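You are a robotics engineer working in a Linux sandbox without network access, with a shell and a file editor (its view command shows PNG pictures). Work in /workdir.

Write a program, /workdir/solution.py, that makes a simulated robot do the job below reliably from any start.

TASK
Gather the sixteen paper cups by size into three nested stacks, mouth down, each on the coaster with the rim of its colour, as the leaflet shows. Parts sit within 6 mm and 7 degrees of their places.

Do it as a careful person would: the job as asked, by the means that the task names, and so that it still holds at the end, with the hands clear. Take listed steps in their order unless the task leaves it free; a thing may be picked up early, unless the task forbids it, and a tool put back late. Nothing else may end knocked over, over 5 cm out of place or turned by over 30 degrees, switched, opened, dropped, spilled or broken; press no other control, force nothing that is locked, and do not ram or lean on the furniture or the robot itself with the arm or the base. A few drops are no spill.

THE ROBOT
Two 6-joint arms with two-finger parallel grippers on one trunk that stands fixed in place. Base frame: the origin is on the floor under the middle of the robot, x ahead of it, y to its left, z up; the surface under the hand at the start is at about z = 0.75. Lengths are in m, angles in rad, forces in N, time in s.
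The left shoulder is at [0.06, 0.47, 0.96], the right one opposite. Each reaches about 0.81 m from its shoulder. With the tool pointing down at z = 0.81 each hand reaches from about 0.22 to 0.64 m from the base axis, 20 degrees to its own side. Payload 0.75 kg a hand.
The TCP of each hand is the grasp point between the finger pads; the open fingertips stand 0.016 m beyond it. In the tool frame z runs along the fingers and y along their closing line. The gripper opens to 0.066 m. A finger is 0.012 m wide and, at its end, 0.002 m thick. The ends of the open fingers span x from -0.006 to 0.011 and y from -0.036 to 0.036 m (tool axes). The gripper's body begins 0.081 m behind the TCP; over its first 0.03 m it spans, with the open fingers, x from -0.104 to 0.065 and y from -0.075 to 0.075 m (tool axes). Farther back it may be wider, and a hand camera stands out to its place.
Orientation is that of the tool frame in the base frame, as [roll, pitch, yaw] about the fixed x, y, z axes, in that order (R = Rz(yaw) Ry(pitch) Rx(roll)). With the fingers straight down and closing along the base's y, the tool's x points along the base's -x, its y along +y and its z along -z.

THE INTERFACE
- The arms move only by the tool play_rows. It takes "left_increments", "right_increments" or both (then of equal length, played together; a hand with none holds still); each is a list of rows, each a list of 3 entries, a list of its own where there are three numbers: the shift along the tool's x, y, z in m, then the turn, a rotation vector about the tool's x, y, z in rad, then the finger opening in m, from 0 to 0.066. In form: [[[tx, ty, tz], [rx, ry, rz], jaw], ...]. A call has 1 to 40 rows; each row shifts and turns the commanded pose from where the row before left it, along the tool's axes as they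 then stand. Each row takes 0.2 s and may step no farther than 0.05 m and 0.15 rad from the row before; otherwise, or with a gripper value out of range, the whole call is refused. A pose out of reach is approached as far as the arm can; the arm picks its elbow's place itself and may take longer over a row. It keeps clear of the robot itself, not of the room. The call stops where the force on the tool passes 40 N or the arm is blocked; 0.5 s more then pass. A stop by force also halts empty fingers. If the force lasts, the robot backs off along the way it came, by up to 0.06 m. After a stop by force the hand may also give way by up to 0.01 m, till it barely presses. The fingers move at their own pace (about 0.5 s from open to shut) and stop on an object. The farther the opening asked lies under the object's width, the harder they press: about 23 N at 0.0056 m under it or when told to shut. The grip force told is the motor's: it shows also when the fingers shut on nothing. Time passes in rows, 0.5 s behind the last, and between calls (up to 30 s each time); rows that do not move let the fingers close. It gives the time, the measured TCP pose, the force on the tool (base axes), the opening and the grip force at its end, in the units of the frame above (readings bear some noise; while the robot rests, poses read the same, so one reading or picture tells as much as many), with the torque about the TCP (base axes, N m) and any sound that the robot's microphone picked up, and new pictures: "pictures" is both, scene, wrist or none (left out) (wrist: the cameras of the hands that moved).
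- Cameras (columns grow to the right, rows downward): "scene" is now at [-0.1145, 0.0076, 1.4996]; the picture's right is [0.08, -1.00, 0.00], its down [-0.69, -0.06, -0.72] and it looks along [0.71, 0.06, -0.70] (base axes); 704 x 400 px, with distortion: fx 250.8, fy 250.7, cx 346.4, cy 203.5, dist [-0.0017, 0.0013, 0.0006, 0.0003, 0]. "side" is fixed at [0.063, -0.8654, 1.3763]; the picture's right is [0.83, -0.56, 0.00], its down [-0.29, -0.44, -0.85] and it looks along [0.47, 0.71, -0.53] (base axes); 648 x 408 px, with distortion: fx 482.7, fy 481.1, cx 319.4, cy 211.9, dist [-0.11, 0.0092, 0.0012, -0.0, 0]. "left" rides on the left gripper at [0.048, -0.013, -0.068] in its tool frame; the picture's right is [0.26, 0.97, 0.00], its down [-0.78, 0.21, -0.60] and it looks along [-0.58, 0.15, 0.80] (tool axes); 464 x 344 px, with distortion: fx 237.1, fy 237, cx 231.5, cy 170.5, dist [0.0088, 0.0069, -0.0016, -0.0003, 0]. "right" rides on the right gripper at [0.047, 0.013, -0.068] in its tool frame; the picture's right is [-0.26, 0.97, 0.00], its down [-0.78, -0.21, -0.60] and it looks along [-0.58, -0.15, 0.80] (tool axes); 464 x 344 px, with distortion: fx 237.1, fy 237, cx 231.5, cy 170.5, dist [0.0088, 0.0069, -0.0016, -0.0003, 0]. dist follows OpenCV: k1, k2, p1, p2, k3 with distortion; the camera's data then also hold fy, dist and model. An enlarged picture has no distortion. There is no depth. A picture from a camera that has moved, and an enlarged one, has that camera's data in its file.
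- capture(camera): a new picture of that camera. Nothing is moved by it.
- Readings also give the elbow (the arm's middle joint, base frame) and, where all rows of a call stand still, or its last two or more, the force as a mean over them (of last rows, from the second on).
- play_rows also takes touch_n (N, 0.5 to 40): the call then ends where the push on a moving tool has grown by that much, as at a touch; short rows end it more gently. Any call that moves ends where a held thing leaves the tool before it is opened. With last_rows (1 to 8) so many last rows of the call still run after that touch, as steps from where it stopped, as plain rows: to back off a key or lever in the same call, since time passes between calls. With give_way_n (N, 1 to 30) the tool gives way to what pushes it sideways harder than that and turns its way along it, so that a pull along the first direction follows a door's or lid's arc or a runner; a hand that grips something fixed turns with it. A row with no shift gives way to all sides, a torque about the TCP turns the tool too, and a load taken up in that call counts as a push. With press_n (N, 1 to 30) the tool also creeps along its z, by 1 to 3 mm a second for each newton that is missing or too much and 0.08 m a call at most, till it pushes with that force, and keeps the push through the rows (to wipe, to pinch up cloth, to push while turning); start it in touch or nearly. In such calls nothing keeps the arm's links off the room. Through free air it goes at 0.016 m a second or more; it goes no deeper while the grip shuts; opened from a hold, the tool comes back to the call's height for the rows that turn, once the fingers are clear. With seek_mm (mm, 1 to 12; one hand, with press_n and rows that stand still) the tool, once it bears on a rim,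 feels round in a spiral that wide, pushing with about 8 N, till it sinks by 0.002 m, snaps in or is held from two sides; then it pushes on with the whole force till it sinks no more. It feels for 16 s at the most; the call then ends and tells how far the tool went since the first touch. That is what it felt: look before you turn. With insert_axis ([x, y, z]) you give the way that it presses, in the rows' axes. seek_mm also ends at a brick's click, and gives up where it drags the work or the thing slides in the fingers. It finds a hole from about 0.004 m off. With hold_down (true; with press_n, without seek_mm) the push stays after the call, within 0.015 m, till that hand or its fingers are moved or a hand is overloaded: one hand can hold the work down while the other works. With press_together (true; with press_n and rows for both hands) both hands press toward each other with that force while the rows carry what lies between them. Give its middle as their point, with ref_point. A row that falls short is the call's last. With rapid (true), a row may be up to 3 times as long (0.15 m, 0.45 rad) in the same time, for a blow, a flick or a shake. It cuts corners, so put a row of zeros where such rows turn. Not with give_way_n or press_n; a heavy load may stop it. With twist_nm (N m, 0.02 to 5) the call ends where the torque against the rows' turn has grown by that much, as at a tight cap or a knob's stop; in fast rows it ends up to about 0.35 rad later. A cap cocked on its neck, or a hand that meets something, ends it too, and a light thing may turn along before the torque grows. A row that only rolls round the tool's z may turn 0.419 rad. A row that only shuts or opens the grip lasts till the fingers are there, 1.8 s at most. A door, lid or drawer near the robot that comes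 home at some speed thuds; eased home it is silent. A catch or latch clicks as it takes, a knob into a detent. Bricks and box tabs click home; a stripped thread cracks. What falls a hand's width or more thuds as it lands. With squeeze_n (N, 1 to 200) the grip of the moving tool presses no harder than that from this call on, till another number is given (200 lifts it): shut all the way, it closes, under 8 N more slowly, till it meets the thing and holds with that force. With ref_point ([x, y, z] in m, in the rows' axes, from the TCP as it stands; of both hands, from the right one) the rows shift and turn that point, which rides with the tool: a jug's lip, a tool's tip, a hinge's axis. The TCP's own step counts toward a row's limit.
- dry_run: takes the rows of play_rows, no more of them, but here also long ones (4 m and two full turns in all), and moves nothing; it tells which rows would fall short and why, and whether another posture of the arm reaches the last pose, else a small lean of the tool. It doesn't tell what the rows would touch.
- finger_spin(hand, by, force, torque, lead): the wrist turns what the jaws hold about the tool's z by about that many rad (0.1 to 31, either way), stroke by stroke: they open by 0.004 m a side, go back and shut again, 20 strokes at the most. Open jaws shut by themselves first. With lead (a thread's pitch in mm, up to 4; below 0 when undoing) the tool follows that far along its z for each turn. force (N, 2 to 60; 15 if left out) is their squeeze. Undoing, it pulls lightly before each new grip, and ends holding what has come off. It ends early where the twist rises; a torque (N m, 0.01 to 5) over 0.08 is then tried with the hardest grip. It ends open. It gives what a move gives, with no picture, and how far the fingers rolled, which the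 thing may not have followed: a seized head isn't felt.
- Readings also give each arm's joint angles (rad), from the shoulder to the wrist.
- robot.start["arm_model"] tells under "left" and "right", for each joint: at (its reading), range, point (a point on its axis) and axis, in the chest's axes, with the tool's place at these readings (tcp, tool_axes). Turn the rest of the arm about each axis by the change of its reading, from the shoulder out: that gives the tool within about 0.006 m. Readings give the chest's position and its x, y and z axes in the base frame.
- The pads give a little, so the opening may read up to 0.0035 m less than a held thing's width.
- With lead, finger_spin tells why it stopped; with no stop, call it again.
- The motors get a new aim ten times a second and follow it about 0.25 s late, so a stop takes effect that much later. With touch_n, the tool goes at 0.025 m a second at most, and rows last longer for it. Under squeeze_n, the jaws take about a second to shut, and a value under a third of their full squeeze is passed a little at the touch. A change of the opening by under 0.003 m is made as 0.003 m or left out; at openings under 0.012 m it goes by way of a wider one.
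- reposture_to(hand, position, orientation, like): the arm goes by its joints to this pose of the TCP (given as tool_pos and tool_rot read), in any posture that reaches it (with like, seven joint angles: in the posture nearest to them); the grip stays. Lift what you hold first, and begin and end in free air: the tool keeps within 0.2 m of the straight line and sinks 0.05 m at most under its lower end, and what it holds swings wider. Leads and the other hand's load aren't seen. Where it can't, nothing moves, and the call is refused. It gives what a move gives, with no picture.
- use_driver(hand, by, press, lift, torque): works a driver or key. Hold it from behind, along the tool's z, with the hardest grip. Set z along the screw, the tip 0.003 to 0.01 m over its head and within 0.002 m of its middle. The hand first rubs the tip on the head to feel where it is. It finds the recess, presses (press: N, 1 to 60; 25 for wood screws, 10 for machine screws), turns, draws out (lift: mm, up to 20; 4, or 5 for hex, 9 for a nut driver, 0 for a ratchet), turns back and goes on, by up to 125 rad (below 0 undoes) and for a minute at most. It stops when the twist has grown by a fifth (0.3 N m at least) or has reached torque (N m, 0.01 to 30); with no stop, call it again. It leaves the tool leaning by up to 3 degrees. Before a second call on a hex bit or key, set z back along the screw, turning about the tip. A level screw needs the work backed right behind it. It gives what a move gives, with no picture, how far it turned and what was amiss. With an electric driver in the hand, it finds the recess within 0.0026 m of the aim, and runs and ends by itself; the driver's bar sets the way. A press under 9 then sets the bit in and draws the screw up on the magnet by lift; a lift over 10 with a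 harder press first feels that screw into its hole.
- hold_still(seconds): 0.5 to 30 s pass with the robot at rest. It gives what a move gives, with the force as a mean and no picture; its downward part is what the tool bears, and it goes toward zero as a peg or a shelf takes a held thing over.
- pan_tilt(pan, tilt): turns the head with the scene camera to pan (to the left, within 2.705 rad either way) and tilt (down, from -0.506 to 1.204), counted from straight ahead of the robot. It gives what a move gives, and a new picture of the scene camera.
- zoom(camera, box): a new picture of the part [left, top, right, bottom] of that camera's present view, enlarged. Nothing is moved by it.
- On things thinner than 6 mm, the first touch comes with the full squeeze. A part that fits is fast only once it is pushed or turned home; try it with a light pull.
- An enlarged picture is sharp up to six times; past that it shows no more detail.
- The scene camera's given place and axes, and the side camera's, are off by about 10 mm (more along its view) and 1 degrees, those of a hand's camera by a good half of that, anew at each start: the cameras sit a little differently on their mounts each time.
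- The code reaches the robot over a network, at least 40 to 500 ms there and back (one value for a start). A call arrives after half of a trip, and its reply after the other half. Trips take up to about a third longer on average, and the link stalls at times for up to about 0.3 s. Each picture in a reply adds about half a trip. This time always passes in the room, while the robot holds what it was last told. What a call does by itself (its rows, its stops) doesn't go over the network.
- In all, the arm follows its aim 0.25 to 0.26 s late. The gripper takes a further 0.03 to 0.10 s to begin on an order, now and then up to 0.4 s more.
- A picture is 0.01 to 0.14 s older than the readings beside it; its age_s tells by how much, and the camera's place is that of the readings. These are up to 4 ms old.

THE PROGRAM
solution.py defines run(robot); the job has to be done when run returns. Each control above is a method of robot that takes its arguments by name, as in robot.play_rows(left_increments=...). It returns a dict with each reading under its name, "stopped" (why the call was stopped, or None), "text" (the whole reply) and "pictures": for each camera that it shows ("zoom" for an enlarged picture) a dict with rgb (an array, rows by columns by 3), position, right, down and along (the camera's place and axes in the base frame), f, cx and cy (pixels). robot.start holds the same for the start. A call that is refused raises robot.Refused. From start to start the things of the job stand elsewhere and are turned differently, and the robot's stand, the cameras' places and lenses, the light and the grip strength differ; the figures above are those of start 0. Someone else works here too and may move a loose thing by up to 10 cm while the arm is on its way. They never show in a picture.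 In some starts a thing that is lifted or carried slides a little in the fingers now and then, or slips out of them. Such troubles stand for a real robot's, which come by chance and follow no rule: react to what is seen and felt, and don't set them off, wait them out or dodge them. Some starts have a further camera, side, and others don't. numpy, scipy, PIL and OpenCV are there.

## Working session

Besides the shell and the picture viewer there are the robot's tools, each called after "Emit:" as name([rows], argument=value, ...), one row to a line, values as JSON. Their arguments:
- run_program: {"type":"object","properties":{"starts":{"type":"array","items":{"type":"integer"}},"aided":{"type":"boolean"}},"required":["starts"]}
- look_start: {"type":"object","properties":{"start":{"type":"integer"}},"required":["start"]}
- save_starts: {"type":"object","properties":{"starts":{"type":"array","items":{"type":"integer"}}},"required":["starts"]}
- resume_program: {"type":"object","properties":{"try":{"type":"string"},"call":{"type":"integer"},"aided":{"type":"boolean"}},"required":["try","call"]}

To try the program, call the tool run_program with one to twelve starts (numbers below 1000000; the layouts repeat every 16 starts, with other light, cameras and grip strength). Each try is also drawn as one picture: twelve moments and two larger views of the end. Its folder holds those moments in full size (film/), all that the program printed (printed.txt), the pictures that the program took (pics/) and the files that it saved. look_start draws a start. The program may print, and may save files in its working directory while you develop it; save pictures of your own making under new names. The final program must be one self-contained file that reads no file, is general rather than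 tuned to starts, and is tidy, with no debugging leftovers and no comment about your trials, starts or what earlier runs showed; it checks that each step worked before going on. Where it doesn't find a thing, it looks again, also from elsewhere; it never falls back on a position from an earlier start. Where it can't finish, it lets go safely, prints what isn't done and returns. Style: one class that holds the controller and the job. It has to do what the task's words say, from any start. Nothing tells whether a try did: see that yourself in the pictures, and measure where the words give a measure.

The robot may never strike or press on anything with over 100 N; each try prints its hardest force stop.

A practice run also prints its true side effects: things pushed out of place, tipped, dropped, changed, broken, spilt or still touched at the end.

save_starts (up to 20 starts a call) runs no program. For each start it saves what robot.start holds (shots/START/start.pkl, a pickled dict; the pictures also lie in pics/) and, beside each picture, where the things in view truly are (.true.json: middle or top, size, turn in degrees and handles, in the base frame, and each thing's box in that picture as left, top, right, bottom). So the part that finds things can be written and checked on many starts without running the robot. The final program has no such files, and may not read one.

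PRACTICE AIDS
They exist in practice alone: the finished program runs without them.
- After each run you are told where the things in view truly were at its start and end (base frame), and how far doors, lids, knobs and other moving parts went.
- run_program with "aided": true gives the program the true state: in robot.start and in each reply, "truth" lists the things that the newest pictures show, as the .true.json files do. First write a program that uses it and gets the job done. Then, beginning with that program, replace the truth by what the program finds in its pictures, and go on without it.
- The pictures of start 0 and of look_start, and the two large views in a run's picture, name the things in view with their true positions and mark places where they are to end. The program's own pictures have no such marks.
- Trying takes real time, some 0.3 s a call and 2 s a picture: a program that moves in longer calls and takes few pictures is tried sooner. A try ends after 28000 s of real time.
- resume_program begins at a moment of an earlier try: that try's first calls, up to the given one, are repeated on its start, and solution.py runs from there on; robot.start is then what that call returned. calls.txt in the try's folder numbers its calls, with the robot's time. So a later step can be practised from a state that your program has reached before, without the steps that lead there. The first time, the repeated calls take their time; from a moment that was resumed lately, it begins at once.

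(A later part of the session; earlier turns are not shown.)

```bash
cd /workdir && cat src/00_head.py src/05_init.py src/10_pictures.py
```

```text
"""Gathers sixteen paper cups by size into three nested stacks on their coasters."""
from itertools import product
from types import SimpleNamespace as Data

import cv2
import numpy as np
from scipy import ndimage
from scipy.spatial.transform import Rotation

UP = np.array([0.0, 0.0, 1.0])
TABLE = 0.75
AREA = np.array([[0.24, 0.78], [-0.62, 0.52]])

# Cups: radius of the closed end, radius of the wall at the mouth, height, radius of the
# rolled lip's middle line and of its roll, and the rise of each cup that is nested on.
CUPS = {
    "white": Data(count=6, end=0.0281, wall=0.0367, height=0.0912, lip=0.038, roll=0.0015, rise=0.008),
    "brown": Data(count=5, end=0.0251, wall=0.0324, height=0.0772, lip=0.0341, roll=0.0015, rise=0.008),
    "teal": Data(count=5, end=0.0226, wall=0.0276, height=0.0588, lip=0.0297, roll=0.0015, rise=0.008),
}
STATES = ("down", "up", "side")
WHITE_EDGE, ANY_EDGE = "rim", "any"

# The tray: half its length and width, its thickness, the height of the coasters' rims and of
# their cork, and for each coaster its place along the tray and the radii of its rim.
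TRAY = Data(length=0.15, width=0.052, top=0.006, rim=0.012, cork=0.008)
COASTERS = {
    "white": Data(along=0.096, inner=0.0422, outer=0.0472),
    "brown": Data(along=-0.004, inner=0.0382, outer=0.0432),
    "teal": Data(along=-0.1, inner=0.0341, outer=0.0387),
}

# The hand as balls (x, y, z, radius) in the tool frame; a finger's y counts from its inner face.
OPEN = 0.066
FINGER = np.array([[0, 0.002, 0.013, 0.003], [0, 0.004, 0.004, 0.005]]
                  + [[side * x, y, z, r] for side in (-1, 1) for x, y, z, r in (
                      (0.005, 0.007, -0.008, 0.006), (0.01, 0.011, -0.022, 0.008), (0.015, 0.015, -0.037, 0.01),
                      (0.017, 0.017, -0.052, 0.012), (0.01, 0.017, -0.068, 0.012))])
PALM = np.array([[x, y, -0.091, 0.019] for x in (-0.02, 0.01) for y in (-0.062, -0.03, 0, 0.03, 0.062)]
                + [[0.052, y, -0.077, 0.017] for y in (-0.011, 0.011)]
                + [[-0.087, 0, -0.118, 0.034], [-0.05, 0, -0.125, 0.022], [-0.01, 0, -0.125, 0.033],
                   [0, 0, -0.16, 0.033], [0, 0, -0.2, 0.04]])

# Grasps: the fingers close across a cup's axis, lean against it by an angle and end some way beyond it.
# They may come from any side of a standing cup, but have to close nearly level on a lying one.
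GRASPS = np.array([(lean, beyond) for lean in np.radians(np.arange(-150, 151, 15)) for beyond in (0.014, 0.007)
                   if beyond > 0.01 or abs(lean) > 0.7])
STANDING_SPINS = np.radians(np.arange(0, 360, 15))
LYING_SPINS = np.radians([flip + tilt for flip in (0, 180) for tilt in range(-40, 41, 8)])
TIP = 0.016
APPROACH = 0.05
LIFT = 0.05
SQUEEZE = 4
MOVE = 1.5
STEPS = 24

# What is not known of an arm, as spreads: where it stands (shift, turn), how its camera sits
# (shift, turn), and for each joint its offset, its give under load and its play.
ARM_DOUBT = np.array([0.02, 0.02, 0.01, 0.005, 0.005, 0.02] + [0.005] * 3 + [0.008] * 3
                     + [0.015] * 3 + [0.035] * 3 + [1e-5, 0.01, 0.01, 0.004, 0.004, 1e-5] + [0.0007] * 6)
ARM_USUAL = np.r_[np.zeros(21), 0.004, 0.004, 0, np.full(6, -0.001)]


class Trouble(Exception):
    """A step did not go as planned."""


def turn(vector):
    """Rotation matrix of a rotation vector."""
    return Rotation.from_rotvec(vector).as_matrix()


def turn_of(matrix):
    """Rotation vector of a rotation matrix."""
    return Rotation.from_matrix(matrix).as_rotvec()


def about(axis, angle):
    """Rotation matrices about a coordinate axis (0, 1 or 2), for one angle or many."""
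    angle = np.asarray(angle, float)
    i, j = (axis + 1) % 3, (axis + 2) % 3
    matrix = np.zeros(angle.shape + (3, 3))
    matrix[..., axis, axis] = 1
    matrix[..., i, i] = matrix[..., j, j] = np.cos(angle)
    matrix[..., j, i] = np.sin(angle)
    matrix[..., i, j] = -np.sin(angle)
    return matrix


def frame(rotation, position):
    """4 x 4 poses from rotations and positions."""
    pose = np.zeros(np.broadcast_shapes(np.shape(rotation)[:-2], np.shape(position)[:-1]) + (4, 4))
    pose[..., :3, :3], pose[..., :3, 3], pose[..., 3, 3] = rotation, position, 1
    return pose


def nudge(step):
    """Pose of a small shift (first three numbers) and turn (last three)."""
    return frame(turn(step[3:6]), step[:3])


def carry(pose, points):
    """Points taken from a pose's own frame to the outer one."""
    return points @ np.swapaxes(pose[..., :3, :3], -1, -2) + (pose[..., None, :3, 3] if pose.ndim > 2 else pose[:3, 3])


def moved(pose, shift):
    """Poses shifted in the outer frame."""
    pose = pose.copy()
    pose[..., :3, 3] += shift
    return pose


def gap(pose, other):
    """The shift and the turn, in the outer frame, from one pose to another."""
    return np.concatenate([other[..., :3, 3] - pose[..., :3, 3],
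                           turn_of(other[..., :3, :3] @ np.swapaxes(pose[..., :3, :3], -1, -2))], -1)


def dot(a, b):
    return np.einsum("...i,...i->...", a, b)


def length(a):
    return np.sqrt(dot(a, a))


def unit(a):
    return a / np.maximum(length(a), 1e-12)[..., None]


def ramp(x, low, high):
    """0 at low, 1 at high, straight between."""
    return np.clip((x - low) / (high - low), 0, 1)


def fit(residuals, start, prior, rounds=3):
    """Least squares with a Gaussian prior around zero; gives the values and their covariance."""
    x, prior = np.array(start, float), np.asarray(prior, float)
    for _ in range(rounds):
        r = residuals(x)
        jacobian = np.stack([residuals(x + step) - r for step in np.eye(len(x)) * 1e-6], 1) / 1e-6
        spread = np.linalg.inv(jacobian.T @ jacobian + np.diag(prior ** -2))
        x -= spread @ (jacobian.T @ r + x / prior ** 2)
    return x, spread


def twist(points, slope, pivot):
    """How errors with the given slopes change with a shift and a turn about the pivot."""
    return np.c_[slope, np.cross(points - pivot, slope)]


def robust_step(jacobian, error, weight, scale, so_far, prior):
    """The step that best cancels the errors, with outliers discounted, and its covariance."""
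    step, stiffness = np.zeros(len(so_far)), np.asarray(prior, float) ** -2
    for width in (2 * scale, scale, scale):
        trust = weight / (1 + ((error + jacobian @ step) / width) ** 2)
        spread = np.linalg.inv(jacobian.T @ (jacobian * trust[:, None]) + np.diag(stiffness))
        step = -spread @ (jacobian.T @ (trust * error) + stiffness * so_far)
    return step, spread


class CupStacker:
    """Finds the cups, learns how the arms truly move, and nests the cups one by one."""

    def __init__(self, robot):
        self.robot, self.reply = robot, robot.start
        self.balance = {}
        self.head = self.tray = self.clutter = None
        self.loose, self.stacks = [], {kind: [] for kind in CUPS}
        self.failed, self.lost = [], None
        self.arms = [self.new_arm(hand) for hand in ("left", "right")]

    def prepare(self):
        for arm in self.arms:
            self.anchor(arm)
            self.follow(arm, [self.raised(arm, arm.joints, TABLE + 0.33), arm.rest], 0.2)
        wide = self.first_survey()
        self.map_clutter(wide, [])
        views = []
        for arm in self.arms:
            views += self.calibrate(arm) + self.look_over_clutter(arm)
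            self.park(arm)
        self.map_clutter(wide, views)

    # ---------------------------------------------------------------- pictures

    def develop(self, name, picture):
        """A picture with its camera and with maps of how much each pixel is of each colour."""
        rgb = cv2.GaussianBlur(picture["rgb"].astype(np.float32), (0, 0), 0.7)
        if name not in self.balance:
            self.balance[name] = self.table_balance(rgb)
        rgb *= self.balance[name]
        red, green, blue = np.moveaxis(np.log(rgb + 8), 2, 0)
        warm, yellow = red - green, green - blue
        bright = rgb.max(2)
        lit = ramp(bright, 35, 55)
        colour = {
            "white": ramp(yellow + 0.3 * warm, 0.23, 0.15) * ramp(warm, -0.3, -0.15) * ramp(bright, 45, 70),
            "brown": ramp(warm, 0.13, 0.2) * ramp(yellow, 0.15, 0.27) * lit,
            "teal": ramp(warm, -0.2, -0.4) * ramp(bright, 20, 35),
            "table": ramp(yellow, 0.15, 0.21) * ramp(yellow, 0.6, 0.5) * ramp(abs(warm - 0.07), 0.12, 0.07) * lit,
        }
        colour["dark"] = ramp(bright, 62, 48) * (1 - colour["teal"]) * ramp(warm + yellow, 0.6, 0.45)
        for kind in CUPS:
            colour["not " + kind] = np.maximum(colour["table"], 0.7 * (1 - colour[kind]))
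        axes = np.array([picture["right"], picture["down"], picture["along"]], float).T
        pose = frame(Rotation.from_matrix(axes).as_matrix(), np.array(picture["position"], float))
        black = colour["dark"] > 0.5 if name == "scene" else bright < 20
        covered = cv2.dilate(cv2.morphologyEx(black.astype(np.float32), cv2.MORPH_OPEN, np.ones((7, 7))), np.ones((7, 7)))
        return Data(name=name, rgb=rgb, colour=colour, covered=covered, pose=pose, told=pose,
                    f=np.array([picture["f"], picture.get("fy", picture["f"])], float),
                    centre=np.array([picture["cx"], picture["cy"]], float),
                    dist=np.array(picture.get("dist", np.zeros(5)), float),
                    size=np.array(rgb.shape[1::-1]))

    @staticmethod
    def table_balance(rgb):
        """Gains that take a camera's colour cast out, from the beige of the table top."""
        logs = np.log(rgb.reshape(-1, 3) + 8)
        warm, yellow = logs[:, 0] - logs[:, 1], logs[:, 1] - logs[:, 2]
        table = (yellow > 0.16) & (yellow < 0.5) & (abs(warm - 0.08) < 0.16) & (logs[:, 1] > 4.3)
        if table.sum() < 500:
            return np.ones(3, np.float32)
        cast = np.exp([0.08 - np.median(warm[table]), 0, np.median(yellow[table]) - 0.28])
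        return cast.astype(np.float32)

    @staticmethod
    def lit_table(view):
        """Mask of what is surely the bare table top: large, bright patches of just its colour."""
        red, green, blue = np.moveaxis(np.log(cv2.blur(view.rgb, (3, 3)) + 8), 2, 0)
        beige = (abs(green - blue - 0.32) < 0.11) & (abs(red - green - 0.07) < 0.08) & (red > 4.2) & (view.covered < 0.5)
        if beige.any():
            beige &= green > np.percentile(green[beige], 70) - 0.2
        patches, _ = ndimage.label(cv2.morphologyEx(beige.astype(np.uint8), cv2.MORPH_OPEN, np.ones((5, 5))))
        return ((np.bincount(patches.ravel())[patches] > 500) & (patches > 0)).astype(np.float32)

    @staticmethod
    def project(view, points, pose=None):
        """Pixels of points; those behind the camera land far outside."""
        pose = view.pose if pose is None else pose
        local = (points - pose[:3, 3]) @ pose[:3, :3]
        flat = np.clip(local[..., :2] / np.maximum(local[..., 2:], 1e-4), -3, 3)
        if view.dist.any():
            k1, k2, p1, p2 = view.dist[:4]
            x, y, r2 = flat[..., 0], flat[..., 1], np.minimum(dot(flat, flat), 2)
            skew = np.stack([2 * p1 * x * y + p2 * (r2 + 2 * x * x), p1 * (r2 + 2 * y * y) + 2 * p2 * x * y], -1)
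            flat = flat * (1 + k1 * r2 + k2 * r2 * r2)[..., None] + skew
        return flat * view.f + view.centre

    @staticmethod
    def sample(image, pixels):
        """Values of an image between its pixels; zero outside."""
        flat = pixels.reshape(-1, 2).astype(np.float32)
        grid = np.concatenate([flat, np.zeros((-len(flat) % 512, 2), np.float32)]).reshape(-1, 512, 2)
        values = cv2.remap(image, grid, None, cv2.INTER_LINEAR)
        return values.reshape((-1,) + image.shape[2:])[:len(flat)].reshape(pixels.shape[:-1] + image.shape[2:])

    @staticmethod
    def inside(view, pixels, margin=2):
        return ((pixels >= margin) & (pixels <= view.size - 1 - margin)).all(-1)

    # ---------------------------------------------------------------- the shape of a cup

    @staticmethod
    def facing(size, end, axis, eye):
        """Two radial directions of cups, the first towards the eye, and half the angle of wall in sight."""
        sight = eye - end
        along = dot(sight, axis)
        radial = sight - along[..., None] * axis + 1e-7
        slope = (size.wall - size.end) / size.height
        half = np.arccos(np.clip((size.end + slope * along) / length(radial), -1, 1))
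        first = unit(radial)
        return first, np.cross(axis, first), half, along

    @staticmethod
    def hidden(points, eye, cup, margin):
        """Which points a cup, grown by the margin, hides from the eye."""
        size = CUPS[cup.kind]
        slope = (size.wall - size.end) / size.height
        start, way = points - cup.end, eye - points
        s0, ds = dot(start, cup.axis), dot(way, cup.axis)
        ds = np.where(abs(ds) < 1e-9, 1e-9, ds)
        ends = np.stack([(-margin - s0) / ds, (size.height + margin - s0) / ds])
        low, high = np.maximum(ends.min(0), 0), np.minimum(ends.max(0), 1)
        r0, dr = size.end + margin + slope * s0, slope * ds
        a = dot(way, way) - ds * ds - dr * dr
        b = dot(start, way) - s0 * ds - r0 * dr
        c = dot(start, start) - s0 * s0 - r0 * r0
        t = np.stack([low, high, np.clip(-b / np.where(abs(a) < 1e-12, 1e-12, a), low, high)])
        return (low < high) & ((a * t * t + 2 * b * t + c).min(0) < 0)

    def outline(self, cup, eye, count=40):
        """Points on the edges of a cup that the eye sees, their outward directions and the colour within."""
        size = CUPS[cup.kind]
        first, second, half, along = self.facing(size, cup.end, cup.axis, eye)
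        angle = (np.arange(count) + 0.5) * 2 * np.pi / count - np.pi
        radial = np.outer(np.cos(angle), first) + np.outer(np.sin(angle), second)
        tangent = np.cross(cup.axis, radial)
        parts = []

        def across(points, tangents, outward):
            normal = unit(np.cross(tangents, points - eye))
            return normal * np.sign(dot(normal, outward))[:, None]

        points = cup.end + size.end * radial
        if along < -0.004:
            parts.append((points, across(points, tangent, radial), WHITE_EDGE if cup.axis[2] < -0.7 else ANY_EDGE))
        else:
            seen = abs(angle) < half - 0.15
            parts.append((points[seen], across(points, tangent, -cup.axis)[seen], cup.kind))
        points = cup.end + (size.height - size.roll) * cup.axis + size.lip * radial
        normal = across(points, tangent, radial)
        points = points + size.roll * normal
        seen = ~self.hidden(points, eye, cup, -0.0002)
        parts.append((points[seen], normal[seen], WHITE_EDGE))
        if 0.25 < half < np.pi - 0.25:
            broadside = length(np.cross(cup.axis, unit(eye - cup.end)))
            share = np.linspace(0.08, 0.88, int(count / 3 * min(1, 1.4 * broadside)) + 1)[:, None]
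            for side in (-1, 1):
                radial = np.cos(half) * first + side * np.sin(half) * second
                way = size.height * cup.axis + (size.wall - size.end) * radial
                points = cup.end + size.end * radial + share * way
                if along > size.height:
                    passing = points + (eye - points) * (1 - share) * size.height / (along - share * size.height)
                    points = points[length(passing - cup.end - size.height * cup.axis) > size.lip + 1.5 * size.roll]
                parts.append((points, across(points, way, radial), cup.kind))
        return self.joined(parts)

    @staticmethod
    def joined(parts):
        return Data(points=np.concatenate([part[0] for part in parts]),
                    normals=np.concatenate([part[1] for part in parts]),
                    colours=np.concatenate([np.full(len(part[0]), part[2], "U5") for part in parts]))

    def in_sight(self, view, points, others):
        """Which points lie in the picture, behind neither another cup nor a dark part of the robot."""
        pixels = self.project(view, points)
        seen = self.inside(view, pixels, 3)
        seen &= self.sample(view.covered, pixels) < 0.5
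        if seen.any():
            eye, middle = view.pose[:3, 3], points.mean(0)
            way = unit(middle - eye)
            reach = length(points - middle).max() + 0.065
            for other in others:
                if other.kind != "tray" and length(np.cross(other.end + other.axis * CUPS[other.kind].height / 2 - eye, way)) < reach:
                    seen &= ~self.hidden(points, eye, other, 0.002)
        return seen

    # ---------------------------------------------------------------- edges

    def edge_strength(self, view, edge, reach):
        """For each outline point, how well each place along its normal looks like that edge."""
        pixels = self.project(view, edge.points)
        normals = unit(edge.normals @ view.pose[:3, :2])
        offsets = np.arange(-reach - 2, reach + 2.01, 0.5)
        line = pixels[:, None] + offsets[:, None] * normals[:, None]
        sideways = normals[:, None, ::-1] * [1, -1]
        rgb = sum(self.sample(view.rgb, line + step * sideways) for step in (-1.5, 0, 1.5)) / 3
        inner, outer = rgb[:, 2:-6], rgb[:, 6:-2]
        level = np.maximum(inner.max(2), outer.max(2))
        level = cv2.dilate(level, np.ones((1, 9))) + 20
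        whiteness = np.minimum(rgb[..., 0], rgb[..., 2]) - 0.5 * np.maximum(rgb[..., 0], rgb[..., 1])
        strength = np.maximum(whiteness[:, 2:-6] - whiteness[:, 6:-2], 0) / level
        step = inner - outer
        change = np.sqrt(0.1 * step.mean(2) ** 2 + 0.5 * (step[..., 0] - step[..., 1]) ** 2
                         + (step[..., 1] - step[..., 2]) ** 2) / level
        grey = self.sample(view.colour["white"], line)
        strength = np.maximum(strength, 0.6 * change * (grey[:, :-8] - grey[:, 8:]))
        strength[edge.colours == ANY_EDGE] = change[edge.colours == ANY_EDGE]
        for colour in set(edge.colours) & set(CUPS):
            rows = edge.colours == colour
            strength[rows] = change[rows] * (0.2 + 0.8 * self.sample(view.colour[colour], line[rows, :-8]))
        return pixels, normals, offsets[4:-4], strength

    def match(self, view, edge, reach):
        """Finds the edge nearest to each outline point: its error in pixels, the error's slope, a weight."""
        pixels, normals, offsets, strength = self.edge_strength(view, edge, reach + 0.5)
        middle = strength[:, 1:-1]
        peaks = (middle >= strength[:, :-2]) & (middle > strength[:, 2:])
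        worth = peaks * middle / (middle + 0.08) * np.exp(-0.5 * (offsets[1:-1] / reach) ** 2)
        best, rows = worth.argmax(1) + 1, np.arange(len(pixels))
        before, peak, after = (strength[rows, best + i] for i in (-1, 0, 1))
        shift = offsets[best] + 0.25 * np.clip((after - before) / (2 * peak - before - after + 1e-9), -1, 1)
        return Data(points=edge.points, error=-shift, slope=self.edge_slope(view, edge),
                    weight=(worth.max(1) > 0) * ramp(peak, 0.012, 0.04))

    def edge_slope(self, view, edge):
        """How many pixels each outline point goes along its normal for a metre along x, y and z."""
        change = self.project(view, edge.points + 1e-5 * np.eye(3)[:, None]) - self.project(view, edge.points)
        return dot(change, unit(edge.normals @ view.pose[:3, :2])).T / 1e-5

    def votes(self, view, edge, shifts):
        """Share of an outline that lies on edges, for each set of shifts (pixels) of its points along their normals."""
        _, _, offsets, strength = self.edge_strength(view, edge, min(np.ceil(abs(shifts).max()) + 1, 70))
        worth = cv2.dilate(strength / (strength + 0.05), np.ones((1, 3)))
        columns = np.clip(np.round(2 * (shifts - offsets[0])).astype(int), 0, len(offsets) - 1)
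        return worth[np.arange(len(worth)), columns].mean(-1)

    def visible(self, view, thing, others=(), count=40):
        """The part of a cup's or the tray's outline that a view shows, and which share of the whole that is."""
        eye = view.pose[:3, 3]
        if thing.kind == "tray":
            edge = self.tray_outline(thing, eye, others)
        elif thing.state == "held":
            squash = np.eye(3) + (thing.squash - 1) * np.outer(thing.tool[:3, 1], thing.tool[:3, 1])
            edge = self.outline(thing, thing.end + np.linalg.solve(squash, eye - thing.end), count)
            edge.points = thing.end + (edge.points - thing.end) @ squash
        else:
            edge = self.outline(thing, eye, count)
        seen = self.in_sight(view, edge.points, [other for other in others if other is not thing])
        return Data(points=edge.points[seen], normals=edge.normals[seen], colours=edge.colours[seen],
                    share=seen.mean())
```

```bash
cd /workdir && cat src/20_find.py src/30_arm.py
```

```text
    # ---------------------------------------------------------------- finding cups

    @staticmethod
    def resting(kind, state, place, yaw=0.0, floor=TABLE):
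        """Closed end and axis (towards the mouth) of cups whose middle is over the given places."""
        size = CUPS[kind]
        place, yaw = np.asarray(place, float), np.asarray(yaw, float)
        if state == "side":
            lean = np.arctan((size.lip - size.end) / (size.height - size.roll)) + size.roll / size.height
            axis = np.stack([np.cos(yaw) * np.cos(lean), np.sin(yaw) * np.cos(lean), np.sin(lean) + 0 * yaw], -1)
            height = size.end * np.cos(lean)
        else:
            axis = UP * (1 if state == "up" else -1) + 0 * yaw[..., None]
            height = 0 if state == "up" else size.height
        flat = place - axis[..., :2] * size.height / 2
        return np.concatenate([flat, np.full(flat.shape[:-1] + (1,), floor + height)], -1), axis

    def new_cup(self, kind, state, place, yaw=0.0, floor=TABLE):
        end, axis = self.resting(kind, state, place, yaw, floor)
        return Data(kind=kind, state=state, place=np.array(place, float), yaw=float(yaw), floor=floor,
                    end=end, axis=axis, score=0.0, doubted=False)

    def probes(self, kind, end, axis, eye):
        """Points on the walls of cups, on the ends in sight and just around them, and how much each tells."""
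        size = CUPS[kind]
        first, second, half, along = self.facing(size, end, axis, eye)

        def ring(angle, height, radius):
            return (end[:, None] + height[..., None] * axis[:, None] + radius[..., None]
                    * (np.cos(angle)[..., None] * first[:, None] + np.sin(angle)[..., None] * second[:, None]))

        def radius(share):
            return size.end + share * (size.wall - size.end)

        share, across = (grid.ravel() for grid in np.meshgrid([0.1, 0.35, 0.6, 0.82], [-0.7, -0.3, 0, 0.3, 0.7]))
        wall = ring(across * half[:, None], share * size.height, radius(share))
        mouth = (along > size.height / 2)[:, None]
        disc = ring(np.arange(8) * np.pi / 4, mouth * size.height, 0.75 * radius(mouth))
        share, side = (grid.ravel() for grid in np.meshgrid([0.1, 0.45, 0.8], [-1, 1]))
        arc = np.linspace(-0.8, 0.8, 5)
        near, far = arc * half[:, None], np.pi + arc * (np.pi - half[:, None])
        halo = np.concatenate([
            ring(side * half[:, None], share * size.height, radius(share) + 0.006),
            ring(np.where(mouth, near, far), np.full(5, -0.004), np.full(5, size.end + 0.005)),
            ring(np.where(mouth, far, near), np.full(5, size.height + 0.003), np.full(5, size.lip + 0.006))], 1)
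        disc_weight = ramp(abs(along - size.height / 2) / length(eye - end), 0.1, 0.3) * ramp(abs(axis[:, 2]), -0.1, 1)
        return ((kind, wall, ramp(half, 0.2, 0.7)), ("white", disc, 0.7 * disc_weight), ("not " + kind, halo, 0.85))

    def colour_score(self, view, kind, end, axis, others=None):
        """How well cups match the colours: their own on the wall, white at the ends, neither around them."""
        score = 1.0
        for colour, points, weight in self.probes(kind, end, axis, view.pose[:3, 3]):
            values = self.sample(view.colour[colour], self.project(view, points))
            if others is None:
                mean = values.mean(1)
            else:
                seen = self.in_sight(view, points[0], others)
                mean = (values[:, seen].sum(1) + 0.6) / (seen.sum() + 1)
            score = score * (1 - weight * (1 - mean))
        return score

    def aim(self, view, cups, doubt):
        """Turns a view by up to about doubt (rad), so that the cups' colours come to lie where they are seen."""
        eye, groups = view.pose[:3, 3], {}
        for cup in cups:
            for colour, points, weight in self.probes(cup.kind, cup.end[None], cup.axis[None], eye):
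                points = points[0][self.inside(view, self.project(view, points[0]), -30)]
                for other in cups:
                    if other is not cup:
                        points = points[~self.hidden(points, eye, other, 0.002)]
                groups.setdefault(colour, []).append(np.c_[points, np.full(len(points), np.mean(weight))])
        groups = {colour: np.concatenate(parts) for colour, parts in groups.items()}
        if sum(map(len, groups.values())) < 20:
            return
        maps = {colour: cv2.blur((view.colour[colour] - 0.5) * (1 - view.colour["dark"]), (5, 5)) for colour in groups}
        for span, steps in ((doubt, 11), (doubt / 4, 7)):
            ticks = np.linspace(-span, span, steps)
            tries = np.stack(np.meshgrid(ticks, ticks, ticks[1::2]), -1).reshape(-1, 3)
            turns = turn(tries)
            score = -3 * dot(tries, tries) / doubt ** 2
            for colour, points in groups.items():
                if len(points):
                    local = (points[:, :3] - eye) @ view.pose[:3, :3] @ turns
                    score += self.sample(maps[colour], self.project(view, local, np.eye(4))) @ points[:, 3]
            view.pose = view.pose @ frame(turns[score.argmax()], np.zeros(3))

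    @staticmethod
    def freedom(thing):
        """A pivot and five ways in which a thing may be off: two likely shifts, a third shift and two turns."""
        if thing.state == "held":
            x, y, z = thing.tool[:3, :3].T
            pivot, shifts, turns = thing.tool[:3, 3] + TIP / 2 * z, [x, z, y], [y, unit(np.cross(y, thing.axis))]
        else:
            level = np.array([-np.sin(thing.yaw), np.cos(thing.yaw), 0])
            pivot, shifts = np.r_[thing.place, thing.floor], np.eye(3)
            turns = [UP if thing.state == "side" else np.cross(level, UP), level]
        return pivot, np.c_[np.vstack([np.transpose(shifts), np.zeros((3, 3))]), np.vstack([np.zeros((3, 2)), np.transpose(turns)])]

    def shifted(self, thing, step):
        """A cup or the tray, moved by so much of each of its five freedoms."""
        new = Data(**vars(thing))
        if thing.state != "held":
            new.place, new.floor = thing.place + step[:2], thing.floor + step[2]
            new.yaw = thing.yaw + step[3] * (thing.state == "side")
        if thing.kind != "tray":
            pivot, ways = self.freedom(thing)
            change = nudge(ways @ step)
            new.end, new.axis = pivot + carry(change, thing.end - pivot), change[:3, :3] @ thing.axis
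        return new

    @staticmethod
    def on_table(thing, spread):
        """Spreads of the five freedoms of a thing that rests on the table."""
        return [spread, spread, 1e-5, 15 * spread if thing.state == "side" else 1e-5, 1e-5]

    def slopes(self, thing, points, slope):
        pivot, ways = self.freedom(thing)
        return twist(points, slope, pivot) @ ways

    def snap(self, view, thing, others, span):
        """A cup or the tray, moved by up to span to where most of its outline lies on edges."""
        edge = self.visible(view, thing, others)
        if len(edge.points) < 8:
            return thing
        ticks = np.linspace(-1, 1, 25)
        turns = ticks[::2] if thing.state in ("side", "held") else [0]
        steps = np.stack(np.meshgrid(ticks, ticks, [0], turns, [0]), -1).reshape(-1, 5)
        penalty, steps = 0.02 * dot(steps, steps), steps * span * [1, 1, 0, 13, 0]
        score = self.votes(view, edge, steps @ self.slopes(thing, edge.points, self.edge_slope(view, edge)).T)
        return self.shifted(thing, steps[(score - penalty).argmax()])

    def settle(self, views, thing, others=(), reaches=(4, 3, 2, 2), prior=None, play=1e-6):
        """A cup or the tray, moved to where its outline lies on the edges; the last view may shift by about play."""
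        others = [other for other in others if other is not thing]
        total, prior = np.zeros(8), (prior or self.on_table(thing, 0.02)) + [play] * 3
        for reach in reaches:
            edges = [(view, self.visible(view, thing, others)) for view in views]
            found = [(self.match(view, edge, reach), view is views[-1]) for view, edge in edges if len(edge.points) > 5]
            if not found:
                break
            slopes = np.vstack([np.c_[self.slopes(thing, part.points, part.slope), -part.slope * last] for part, last in found])
            error, weight = np.hstack([(part.error, part.weight) for part, _ in found])
            step, _ = robust_step(slopes, error, weight, 0.3 * reach, total, prior)
            thing, total = self.shifted(thing, step[:5]), total + step
            views[-1].pose = moved(views[-1].pose, step[5:])
        return thing

    def adjust(self, views, things, camera_prior, loose, reaches):
        """Moves views (all together) and things until the outlines fit; gives the things and the views' spread."""
        pivot = np.r_[np.mean([thing.place for thing in things], 0), TABLE]
        if views[0].name != "scene":
            pivot = views[0].pose[:3, 3]
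        prior = np.concatenate([camera_prior] + [self.on_table(thing, loose) for thing in things])
        total, spread = np.zeros(len(prior)), np.diag(prior ** 2)
        for reach in reaches:
            rows, errors, weights = [], [], []
            for view in views:
                for i, thing in enumerate(things):
                    edge = self.visible(view, thing, things)
                    if len(edge.points) > 5:
                        found = self.match(view, edge, reach)
                        row = np.zeros((len(found.error), len(prior)))
                        row[:, :6] = -twist(found.points, found.slope, pivot)
                        row[:, 6 + 5 * i:11 + 5 * i] = self.slopes(thing, found.points, found.slope)
                        rows.append(row)
                        errors.append(found.error)
                        weights.append(found.weight)
            if not rows:
                break
            step, spread = robust_step(np.concatenate(rows), np.concatenate(errors), np.concatenate(weights),
                                       0.3 * reach, total, prior)
            total += step
            for view in views:
                view.pose = frame(np.eye(3), pivot) @ nudge(step) @ frame(np.eye(3), -pivot) @ view.pose
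            things = [self.shifted(thing, step[6 + 5 * i:11 + 5 * i]) for i, thing in enumerate(things)]
        return things, spread[:6, :6]

    def support(self, view, cup, others=()):
        """Share of the outline in sight that lies on an edge, and how much of the outline is in sight."""
        edge = self.visible(view, cup, others)
        if len(edge.points) < 8:
            return 0.0, 0.0
        found = self.match(view, edge, 2.5)
        scale = max(1.0, 0.0007 * view.f[0] / length(edge.points[0] - view.pose[:3, 3]))
        return float(np.mean(found.weight * ramp(abs(found.error), 1.6 * scale, 0.8 * scale))), edge.share

    def judge(self, view, cup, others=()):
        """Scores a cup from 0 to 1 by its edges and colours."""
        others = [other for other in others if other is not cup]
        edges, cup.share = self.support(view, cup, others)
        colours = self.colour_score(view, cup.kind, cup.end[None], cup.axis[None], others)[0]
        cup.score = edges * np.sqrt(colours)
        return cup.score

    def candidates(self, view, kind, states, known, area):
        """Rough places of cups of one kind, best first."""
        (x0, x1), (y0, y1) = area
        grid = np.stack(np.meshgrid(np.arange(x0, x1, 0.005), np.arange(y0, y1, 0.005)), -1).reshape(-1, 2)
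        middles = np.c_[grid, np.full(len(grid), TABLE + CUPS[kind].height * 0.42)]
        near = cv2.blur(view.colour[kind], (15, 15))
        grid = grid[self.sample(near, self.project(view, middles)) > (0.6 if kind == "white" else 0.12)]
        for cup in known:
            grid = grid[length(grid - cup.place) > 0.04]
        rough = []
        for state in states:
            places, yaws = grid, [0.0]
            if state == "side":
                places, yaws = grid[np.round((grid - [x0, y0]) / 0.005).sum(1) % 2 == 0], np.arange(24) * np.pi / 12
            if not len(places):
                continue
            scores = np.array([self.colour_score(view, kind, *self.resting(kind, state, places, np.full(len(places), yaw)))
                               for yaw in yaws])
            for _ in range(14):
                turn_index, index = np.unravel_index(scores.argmax(), scores.shape)
                if scores[turn_index, index] < 0.36:
                    break
                cup = self.new_cup(kind, state, places[index], yaws[turn_index])
                cup.score = scores[turn_index, index]
                rough.append(cup)
                alike = np.cos(np.array(yaws) - cup.yaw) > 0.6
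                scores[np.ix_(alike, length(places - cup.place) < 0.03)] = 0
        return sorted(rough, key=lambda cup: -cup.score)

    @staticmethod
    def clash(cup, other):
        """Whether two cups would take up the same room."""
        def balls(one):
            size, share = CUPS[one.kind], np.array([0.25, 0.5, 0.75])
            return one.end + np.outer(share * size.height, one.axis), size.end + share * (size.wall - size.end)

        (a, ra), (b, rb) = balls(cup), balls(other)
        return (length(a[:, None] - b) < 0.85 * (ra[:, None] + rb)).any()

    def detect(self, view, known, missing, states, area, least):
        """Further cups in a view, beside the known ones; missing tells how many there may be of each kind."""
        found, missing = [], dict(missing)
        pool = [self.settle([view], self.snap(view, cup, known, 0.018), known, (3, 2, 2)) for kind in CUPS if missing[kind] > 0
                for cup in self.candidates(view, kind, states, known, area)]
        stale = pool
        while pool:
            for cup in stale:
                self.judge(view, cup, known + found)
            best = max(pool, key=lambda cup: cup.score * ramp(cup.share, 0.1, 0.5))
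            if best.score * ramp(best.share, 0.1, 0.5) < least:
                break
            pool = [cup for cup in pool if cup is not best]
            if missing[best.kind] <= 0 or any(self.clash(best, cup) for cup in known + found):
                stale = []
                continue
            found.append(best)
            missing[best.kind] -= 1
            pool = [cup for cup in pool if not self.clash(cup, best)]
            stale = [cup for cup in pool if length(cup.place - best.place) < 0.16]
        return found

    # ---------------------------------------------------------------- the tray

    @staticmethod
    def coaster(tray, kind):
        """Place of a coaster's middle."""
        return tray.place + COASTERS[kind].along * np.array([np.cos(tray.yaw), np.sin(tray.yaw)])

    def tray_outline(self, tray, eye, cups):
        """Edges of the board and of the free coasters' rims that stand out against what lies behind them."""
        pose = frame(about(2, tray.yaw), np.r_[tray.place, tray.floor])
        eye, parts = carry(np.linalg.inv(pose), eye), []

        def add(points, outward, colour):
            normal = unit(np.cross(np.cross(UP, outward), points - eye))
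            normal *= np.sign(dot(normal, outward))[:, None]
            parts.append((carry(pose, points), normal @ pose[:3, :3].T, colour))

        half = np.array([TRAY.length, TRAY.width, 0])
        for outward in np.array([[1.0, 0, 0], [-1, 0, 0], [0, 1, 0], [0, -1, 0]]):
            run = np.cross(UP, outward) * half
            points = outward * half + np.outer(np.linspace(-0.9, 0.9, int(length(run) / 0.006)), run)
            points[:, 2] = 0 if dot(eye - outward * half, outward) > 0 else TRAY.top
            add(points, np.tile(outward, (len(points), 1)), "brown")
        angle = np.arange(48) * np.pi / 24
        radial = np.c_[np.cos(angle), np.sin(angle), 0 * angle]
        for kind, ring in COASTERS.items():
            if any(length(cup.end[:2] - self.coaster(tray, kind)) < 0.03 for cup in cups if cup.kind != "tray"):
                continue
            for radius, side in ((ring.outer, 1), (ring.inner, -1)):
                points = [ring.along, 0, TRAY.rim] + radius * radial
                seen = dot(unit(eye - points), side * radial) < 0.1
                if seen.any() and (side > 0 or kind != "brown"):
                    add(points[seen], side * radial[seen], WHITE_EDGE if kind == "white" else kind)
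        return self.joined(parts)

    def search_tray(self, view, area, yaws):
        """Rough place of the tray, from its colours as seen from above."""
        (x0, x1), (y0, y1) = area
        pitch, half = 0.003, 60
        x, y = np.meshgrid(np.arange(x0 - half * pitch, x1 + half * pitch, pitch),
                           np.arange(y0 - half * pitch, y1 + half * pitch, pitch), indexing="ij")
        pixels = self.project(view, np.stack([x, y, np.full_like(x, TABLE + TRAY.top)], -1))
        maps = np.stack([self.sample(view.colour[name], pixels) for name in ("brown", "table", "white", "teal")], -1)
        u, v = (np.mgrid[-half:half + 1, -half:half + 1] * pitch)
        best = (-np.inf, None, None)
        for yaw in yaws:
            a, b = u * np.cos(yaw) + v * np.sin(yaw), v * np.cos(yaw) - u * np.sin(yaw)
            beyond = np.maximum(abs(a) - TRAY.length, abs(b) - TRAY.width)
            board, border = 1.0 * (beyond < 0), 1.0 * ((beyond > 0) & (beyond < 0.018))
            rings = [3.0 * (abs(np.hypot(a - COASTERS[kind].along, b) - COASTERS[kind].outer + 0.002) < 0.005)
                     for kind in ("white", "teal")]
            pattern = np.stack([board - 2 * border, 0.5 * border - board] + rings, -1).astype(np.float32)
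            _, score, _, (column, row) = cv2.minMaxLoc(cv2.matchTemplate(maps, pattern, cv2.TM_CCORR))
            if score > best[0]:
                best = (score, np.array([x0 + row * pitch, y0 + column * pitch]), yaw)
        return Data(kind="tray", state="side", place=best[1], yaw=best[2], floor=TABLE, doubted=False)

    # ---------------------------------------------------------------- the arms' geometry

    def new_arm(self, hand):
        """An arm's measures from the robot's model. Its joints are counted as those of the right arm."""
        start = self.robot.start
        model = start["arm_model"][hand]
        points, at = np.array(model["point"]), np.array(model["at"])
        sign = np.sign(model["axis"][0][2])
        flip, used = np.array([sign, 1, 1, sign, 1, sign]), [0, 1, 3, 4, 5, 6]
        limits = np.sort(np.array(model["range"])[used] * flip[:, None], 1)
        upper = points[3] - points[1]
        outward = about(2, sign * at[0])[:, 0]
        arm = Data(name=hand, sign=sign, flip=flip, used=used, low=limits[:, 0], high=limits[:, 1],
                   shoulder=points[1] + start["chest position"], upper=length(upper),
                   bend=np.arctan2(dot(upper, outward), upper[2]) - at[1], fore=length(points[5] - points[3]),
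                   hand=length(model["tcp"] - points[5]), errors=ARM_USUAL.copy(), doubt=np.diag(ARM_DOUBT ** 2),
                   shots=[], way=np.zeros(6), jaw=OPEN, held=None, escape=None, command=None)
        arm.joints = np.array(start[hand + "_joint angles"])[used] * flip
        arm.mount = np.linalg.inv(self.forward(arm, arm.joints)) @ self.develop(hand, start["pictures"][hand]).told
        arm.rest = self.inverse(arm, self.pointing(arm.shoulder + [0.14, -0.05 * sign, 0.16], -0.2 * sign, 0.3))[0]
        return arm

    @staticmethod
    def pointing(position, heading, tilt, roll=0.0):
        """Tool pose with the fingers tilted from straight down towards a heading."""
        return frame(about(2, heading) @ about(1, np.pi - tilt) @ about(2, roll), position)

    @staticmethod
    def links(arm, q):
        """Elbow, wrist and tool pose at the joint angles q."""
        base = about(2, q[..., 0])
        elbow = arm.shoulder + arm.upper * (base @ about(1, q[..., 1] + arm.bend))[..., 2]
        fore = base @ about(1, q[..., 1] + q[..., 2])
        wrist = elbow + arm.fore * fore[..., 2]
        tool = fore @ about(2, q[..., 3]) @ about(1, q[..., 4]) @ about(2, q[..., 5])
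        return elbow, wrist, frame(tool, wrist + arm.hand * tool[..., 2])

    def forward(self, arm, q):
        return self.links(arm, q)[2]

    @staticmethod
    def inverse(arm, pose):
        """Joint angles for tool poses, and whether the wrist gets there."""
        wrist = pose[..., :3, 3] - arm.hand * pose[..., :3, 2] - arm.shoulder
        far = np.minimum(length(wrist), arm.upper + arm.fore - 1e-4)
        heading = np.arctan2(wrist[..., 1], wrist[..., 0])
        slope = np.arctan2(length(wrist[..., :2]), wrist[..., 2])
        first = np.arccos(np.clip((arm.upper ** 2 + far ** 2 - arm.fore ** 2) / (2 * arm.upper * far), -1, 1))
        second = np.arccos(np.clip((arm.fore ** 2 + far ** 2 - arm.upper ** 2) / (2 * arm.fore * far), -1, 1))
        rest = np.swapaxes(about(2, heading) @ about(1, slope + second), -1, -2) @ pose[..., :3, :3]
        q = np.stack([heading, slope - first - arm.bend, first + second + arm.bend,
                      np.arctan2(rest[..., 1, 2], rest[..., 0, 2]), np.arccos(np.clip(rest[..., 2, 2], -1, 1)),
                      np.arctan2(rest[..., 2, 1], -rest[..., 2, 0])], -1)
        return q, length(wrist) <= far

    @staticmethod
    def loads(arm, q):
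        """Gravity's pull on each joint, in parts of the most it can be."""
        fore = about(1, q[..., 1] + q[..., 2])
        rolled = fore @ about(2, q[..., 3])
        pull = np.cross((rolled @ about(1, q[..., 4]))[..., 2], -UP)
        elbow = 0.8 * fore[..., 0, 2] + 0.2 * pull[..., 1]
        none = 0 * elbow
        return np.stack([none, 0.5 * np.sin(q[..., 1] + arm.bend) + 0.5 * elbow, elbow,
                         dot(pull, fore[..., 2]), dot(pull, rolled[..., 1]), none], -1)

    def slack(self, arm, q, way, errors):
        """How far each joint truly is from its reading."""
        return errors[12:18] + errors[18:24] * self.loads(arm, q) + errors[24:30] * way

    @staticmethod
    def stand(arm, errors):
        """Where the arm's own frame lies in the frame of the table."""
        return frame(np.eye(3), arm.shoulder) @ nudge(errors[:6]) @ frame(np.eye(3), -arm.shoulder)

    def true_pose(self, arm, q=None):
        """Where the tool truly is at joint readings (left out: the present ones)."""
        q, way = (arm.joints, arm.way) if q is None else (q, 0)
        return self.stand(arm, arm.errors) @ self.forward(arm, q + self.slack(arm, q, way, arm.errors))

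    def joints_for(self, arm, pose):
        """Joint readings that truly put the tool at poses, and how far (rad) each is from any limit."""
        q, reached = self.inverse(arm, np.linalg.inv(self.stand(arm, arm.errors)) @ pose)
        q = q - self.slack(arm, q, 0, arm.errors)
        low = np.maximum(arm.low, [-9, -9, arm.bend + 0.14, -9, 0.15, -9])
        return q, np.where(reached, np.minimum(q - low, arm.high - 0.03 - q).min(-1), -1)

    @staticmethod
    def camera_on_hand(arm, errors):
        return nudge(errors[6:12]) @ arm.mount

    def learn(self, arm):
        """Fits the arm's errors to all the places that its camera was seen to be in."""
        q, way, seen, sharp = (np.array([getattr(shot, key) for shot in arm.shots])
                               for key in ("joints", "way", "pose", "sharp"))

        def residuals(change):
            errors = ARM_USUAL + change
            tools = self.stand(arm, errors) @ self.forward(arm, q + self.slack(arm, q, way, errors))
            off = np.einsum("nij,nj->ni", sharp, gap(seen, tools @ self.camera_on_hand(arm, errors)))
            return (off / (1 + dot(off, off) / 25)[:, None] ** 0.25).ravel()

        change, arm.doubt = fit(residuals, arm.errors - ARM_USUAL, ARM_DOUBT)
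        arm.errors = ARM_USUAL + change

    # ---------------------------------------------------------------- moving the arms

    def take(self, reply):
        """Keeps a reply's readings."""
        self.reply = reply
        for arm in self.arms:
            joints = np.array(reply[arm.name + "_joint angles"])[arm.used] * arm.flip
            arm.way = np.clip(arm.way + (joints - arm.joints) * (abs(joints - arm.joints) > 0.0015) / 0.002, -1, 1)
            arm.joints = joints
        return reply

    def lead(self, arm, q, way):
        """By how much each joint's aim must differ from its reading to move it the given way against friction."""
        load = self.loads(arm, q)
        middle = np.array([0, -0.006, 0, 0, -0.001, 0]) + np.array([0, -0.0225, -0.0045, -0.009, 0, 0]) * load
        width = np.array([0.0028, 0, 0.003, 0.003, 0.004, 0.003]) + np.array([0, 0.0225, 0.006, 0, 0, 0]) * abs(load)
        return middle + way * width

    def anchor(self, arm):
        """Makes the commanded pose a known one again, in free air."""
        aim = arm.joints + self.lead(arm, arm.joints, 0)
        pose = self.forward(arm, aim)
        self.take(self.robot.reposture_to(hand=arm.name, position=pose[:3, 3].tolist(),
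                                          orientation=Rotation.from_matrix(pose[:3, :3]).as_euler("xyz").tolist()))
        arm.command = aim

    def send(self, arm, aims, **options):
        """Plays one row for each of the joint aims, or more where a step is too long for one."""
        q = [arm.command]
        for aim in aims:
            step = gap(self.forward(arm, q[-1]), self.forward(arm, aim))
            parts = int(max(length(step[:3]) / 0.045, length(step[3:]) / 0.135, abs(aim - q[-1]).max() / 0.2)) + 1
            q += list(np.linspace(q[-1], aim, parts + 1)[1:])
        poses = self.forward(arm, np.array(q))
        steps = np.linalg.inv(poses[:-1]) @ poses[1:]
        rows = [[step[:3, 3].tolist(), turn_of(step[:3, :3]).tolist(), float(arm.jaw)] for step in steps]
        for first in range(0, len(rows), 40):
            reply = self.take(self.robot.play_rows(**{arm.name + "_increments": rows[first:first + 40]}, **options))
            arm.command = q[min(first + 40, len(rows))]
            if reply["stopped"]:
                arm.command = None
                raise Trouble(f"the {arm.name} arm was stopped: {reply['stopped']}")

    def follow(self, arm, path, speed, **options):
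        """Goes through joint readings at a speed in m/s, setting out and arriving gently."""
        path = np.vstack([arm.joints, path])
        steps = gap(self.forward(arm, path[:-1]), self.forward(arm, path[1:]))
        spans = np.maximum.reduce([length(steps[:, :3]), 0.3 * length(steps[:, 3:]), 0.2 * abs(np.diff(path, axis=0)).max(1)])
        along = np.r_[0, np.cumsum(spans + 1e-9)]
        count = int(along[-1] / (0.2 * speed)) + 3
        pace = np.minimum(1, np.minimum(np.arange(count) + 1, count - np.arange(count)) / 3)
        marks = np.r_[0, np.cumsum(pace)] / pace.sum() * along[-1]
        q = np.stack([np.interp(marks, along, column) for column in path.T], 1)
        ahead = q[np.minimum(np.arange(count) + 3, count)] - q[np.clip(np.arange(count), 0, max(count - 3, 0))]
        way = np.clip(ahead / 0.003, -1, 1)
        aims = q[1:] + self.lead(arm, q[1:], way)
        self.send(arm, np.vstack([q[0] + self.lead(arm, q[0], way[0]), aims]), **options)

    def line(self, arm, start, goal):
        """Joint readings along the straight way between two tool poses."""
        step = gap(start, goal)
        shares = np.linspace(0, 1, int(length(step[:3]) / 0.01 + length(step[3:]) / 0.1) + 2)[1:, None]
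        q, room = self.joints_for(arm, frame(turn(shares * step[3:]) @ start[:3, :3], start[:3, 3] + shares * step[:3]))
        if room.min() < -0.06 or abs(np.diff(np.vstack([self.joints_for(arm, start)[0], q]), axis=0)).max() > 0.6:
            raise Trouble(f"the {arm.name} arm cannot go straight there")
        return q

    def slide(self, arm, goal, speed=0.05, **options):
        self.follow(arm, self.line(arm, self.true_pose(arm), goal), speed, **options)

    def trim(self, arm, goal, within=(0.001, 0.001, 0.0015), tries=4):
        """Works off what friction left of the way to a pose; gives the shift that is still missing."""
        for _ in range(tries):
            missing = gap(self.true_pose(arm), goal)
            if (abs(missing[:3]) < within).all() and length(missing[3:]) < 0.015:
                break
            error = self.joints_for(arm, goal)[0] - arm.errors[24:30] * arm.way - arm.joints
            way = np.sign(error) * (abs(error) > [0.0008, 0.0012, 0.0015, 0.003, 0.003, 0.006])
            offset, edge = arm.command - arm.joints, self.lead(arm, arm.joints, 0.8 * way)
            edge = np.where(way * (offset - edge) > 0, offset, edge)
            aim = np.where(way != 0, arm.joints + edge + error, arm.command)
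            self.send(arm, [(arm.command + aim) / 2, aim, aim])
        return gap(self.true_pose(arm), goal)[:3]

    def grip(self, arm, jaw, **options):
        """Sets the fingers with the arm at rest; gives their opening."""
        arm.jaw = jaw
        self.send(arm, [arm.command], **options)
        return self.reply[arm.name + "_gripper_width"]
```

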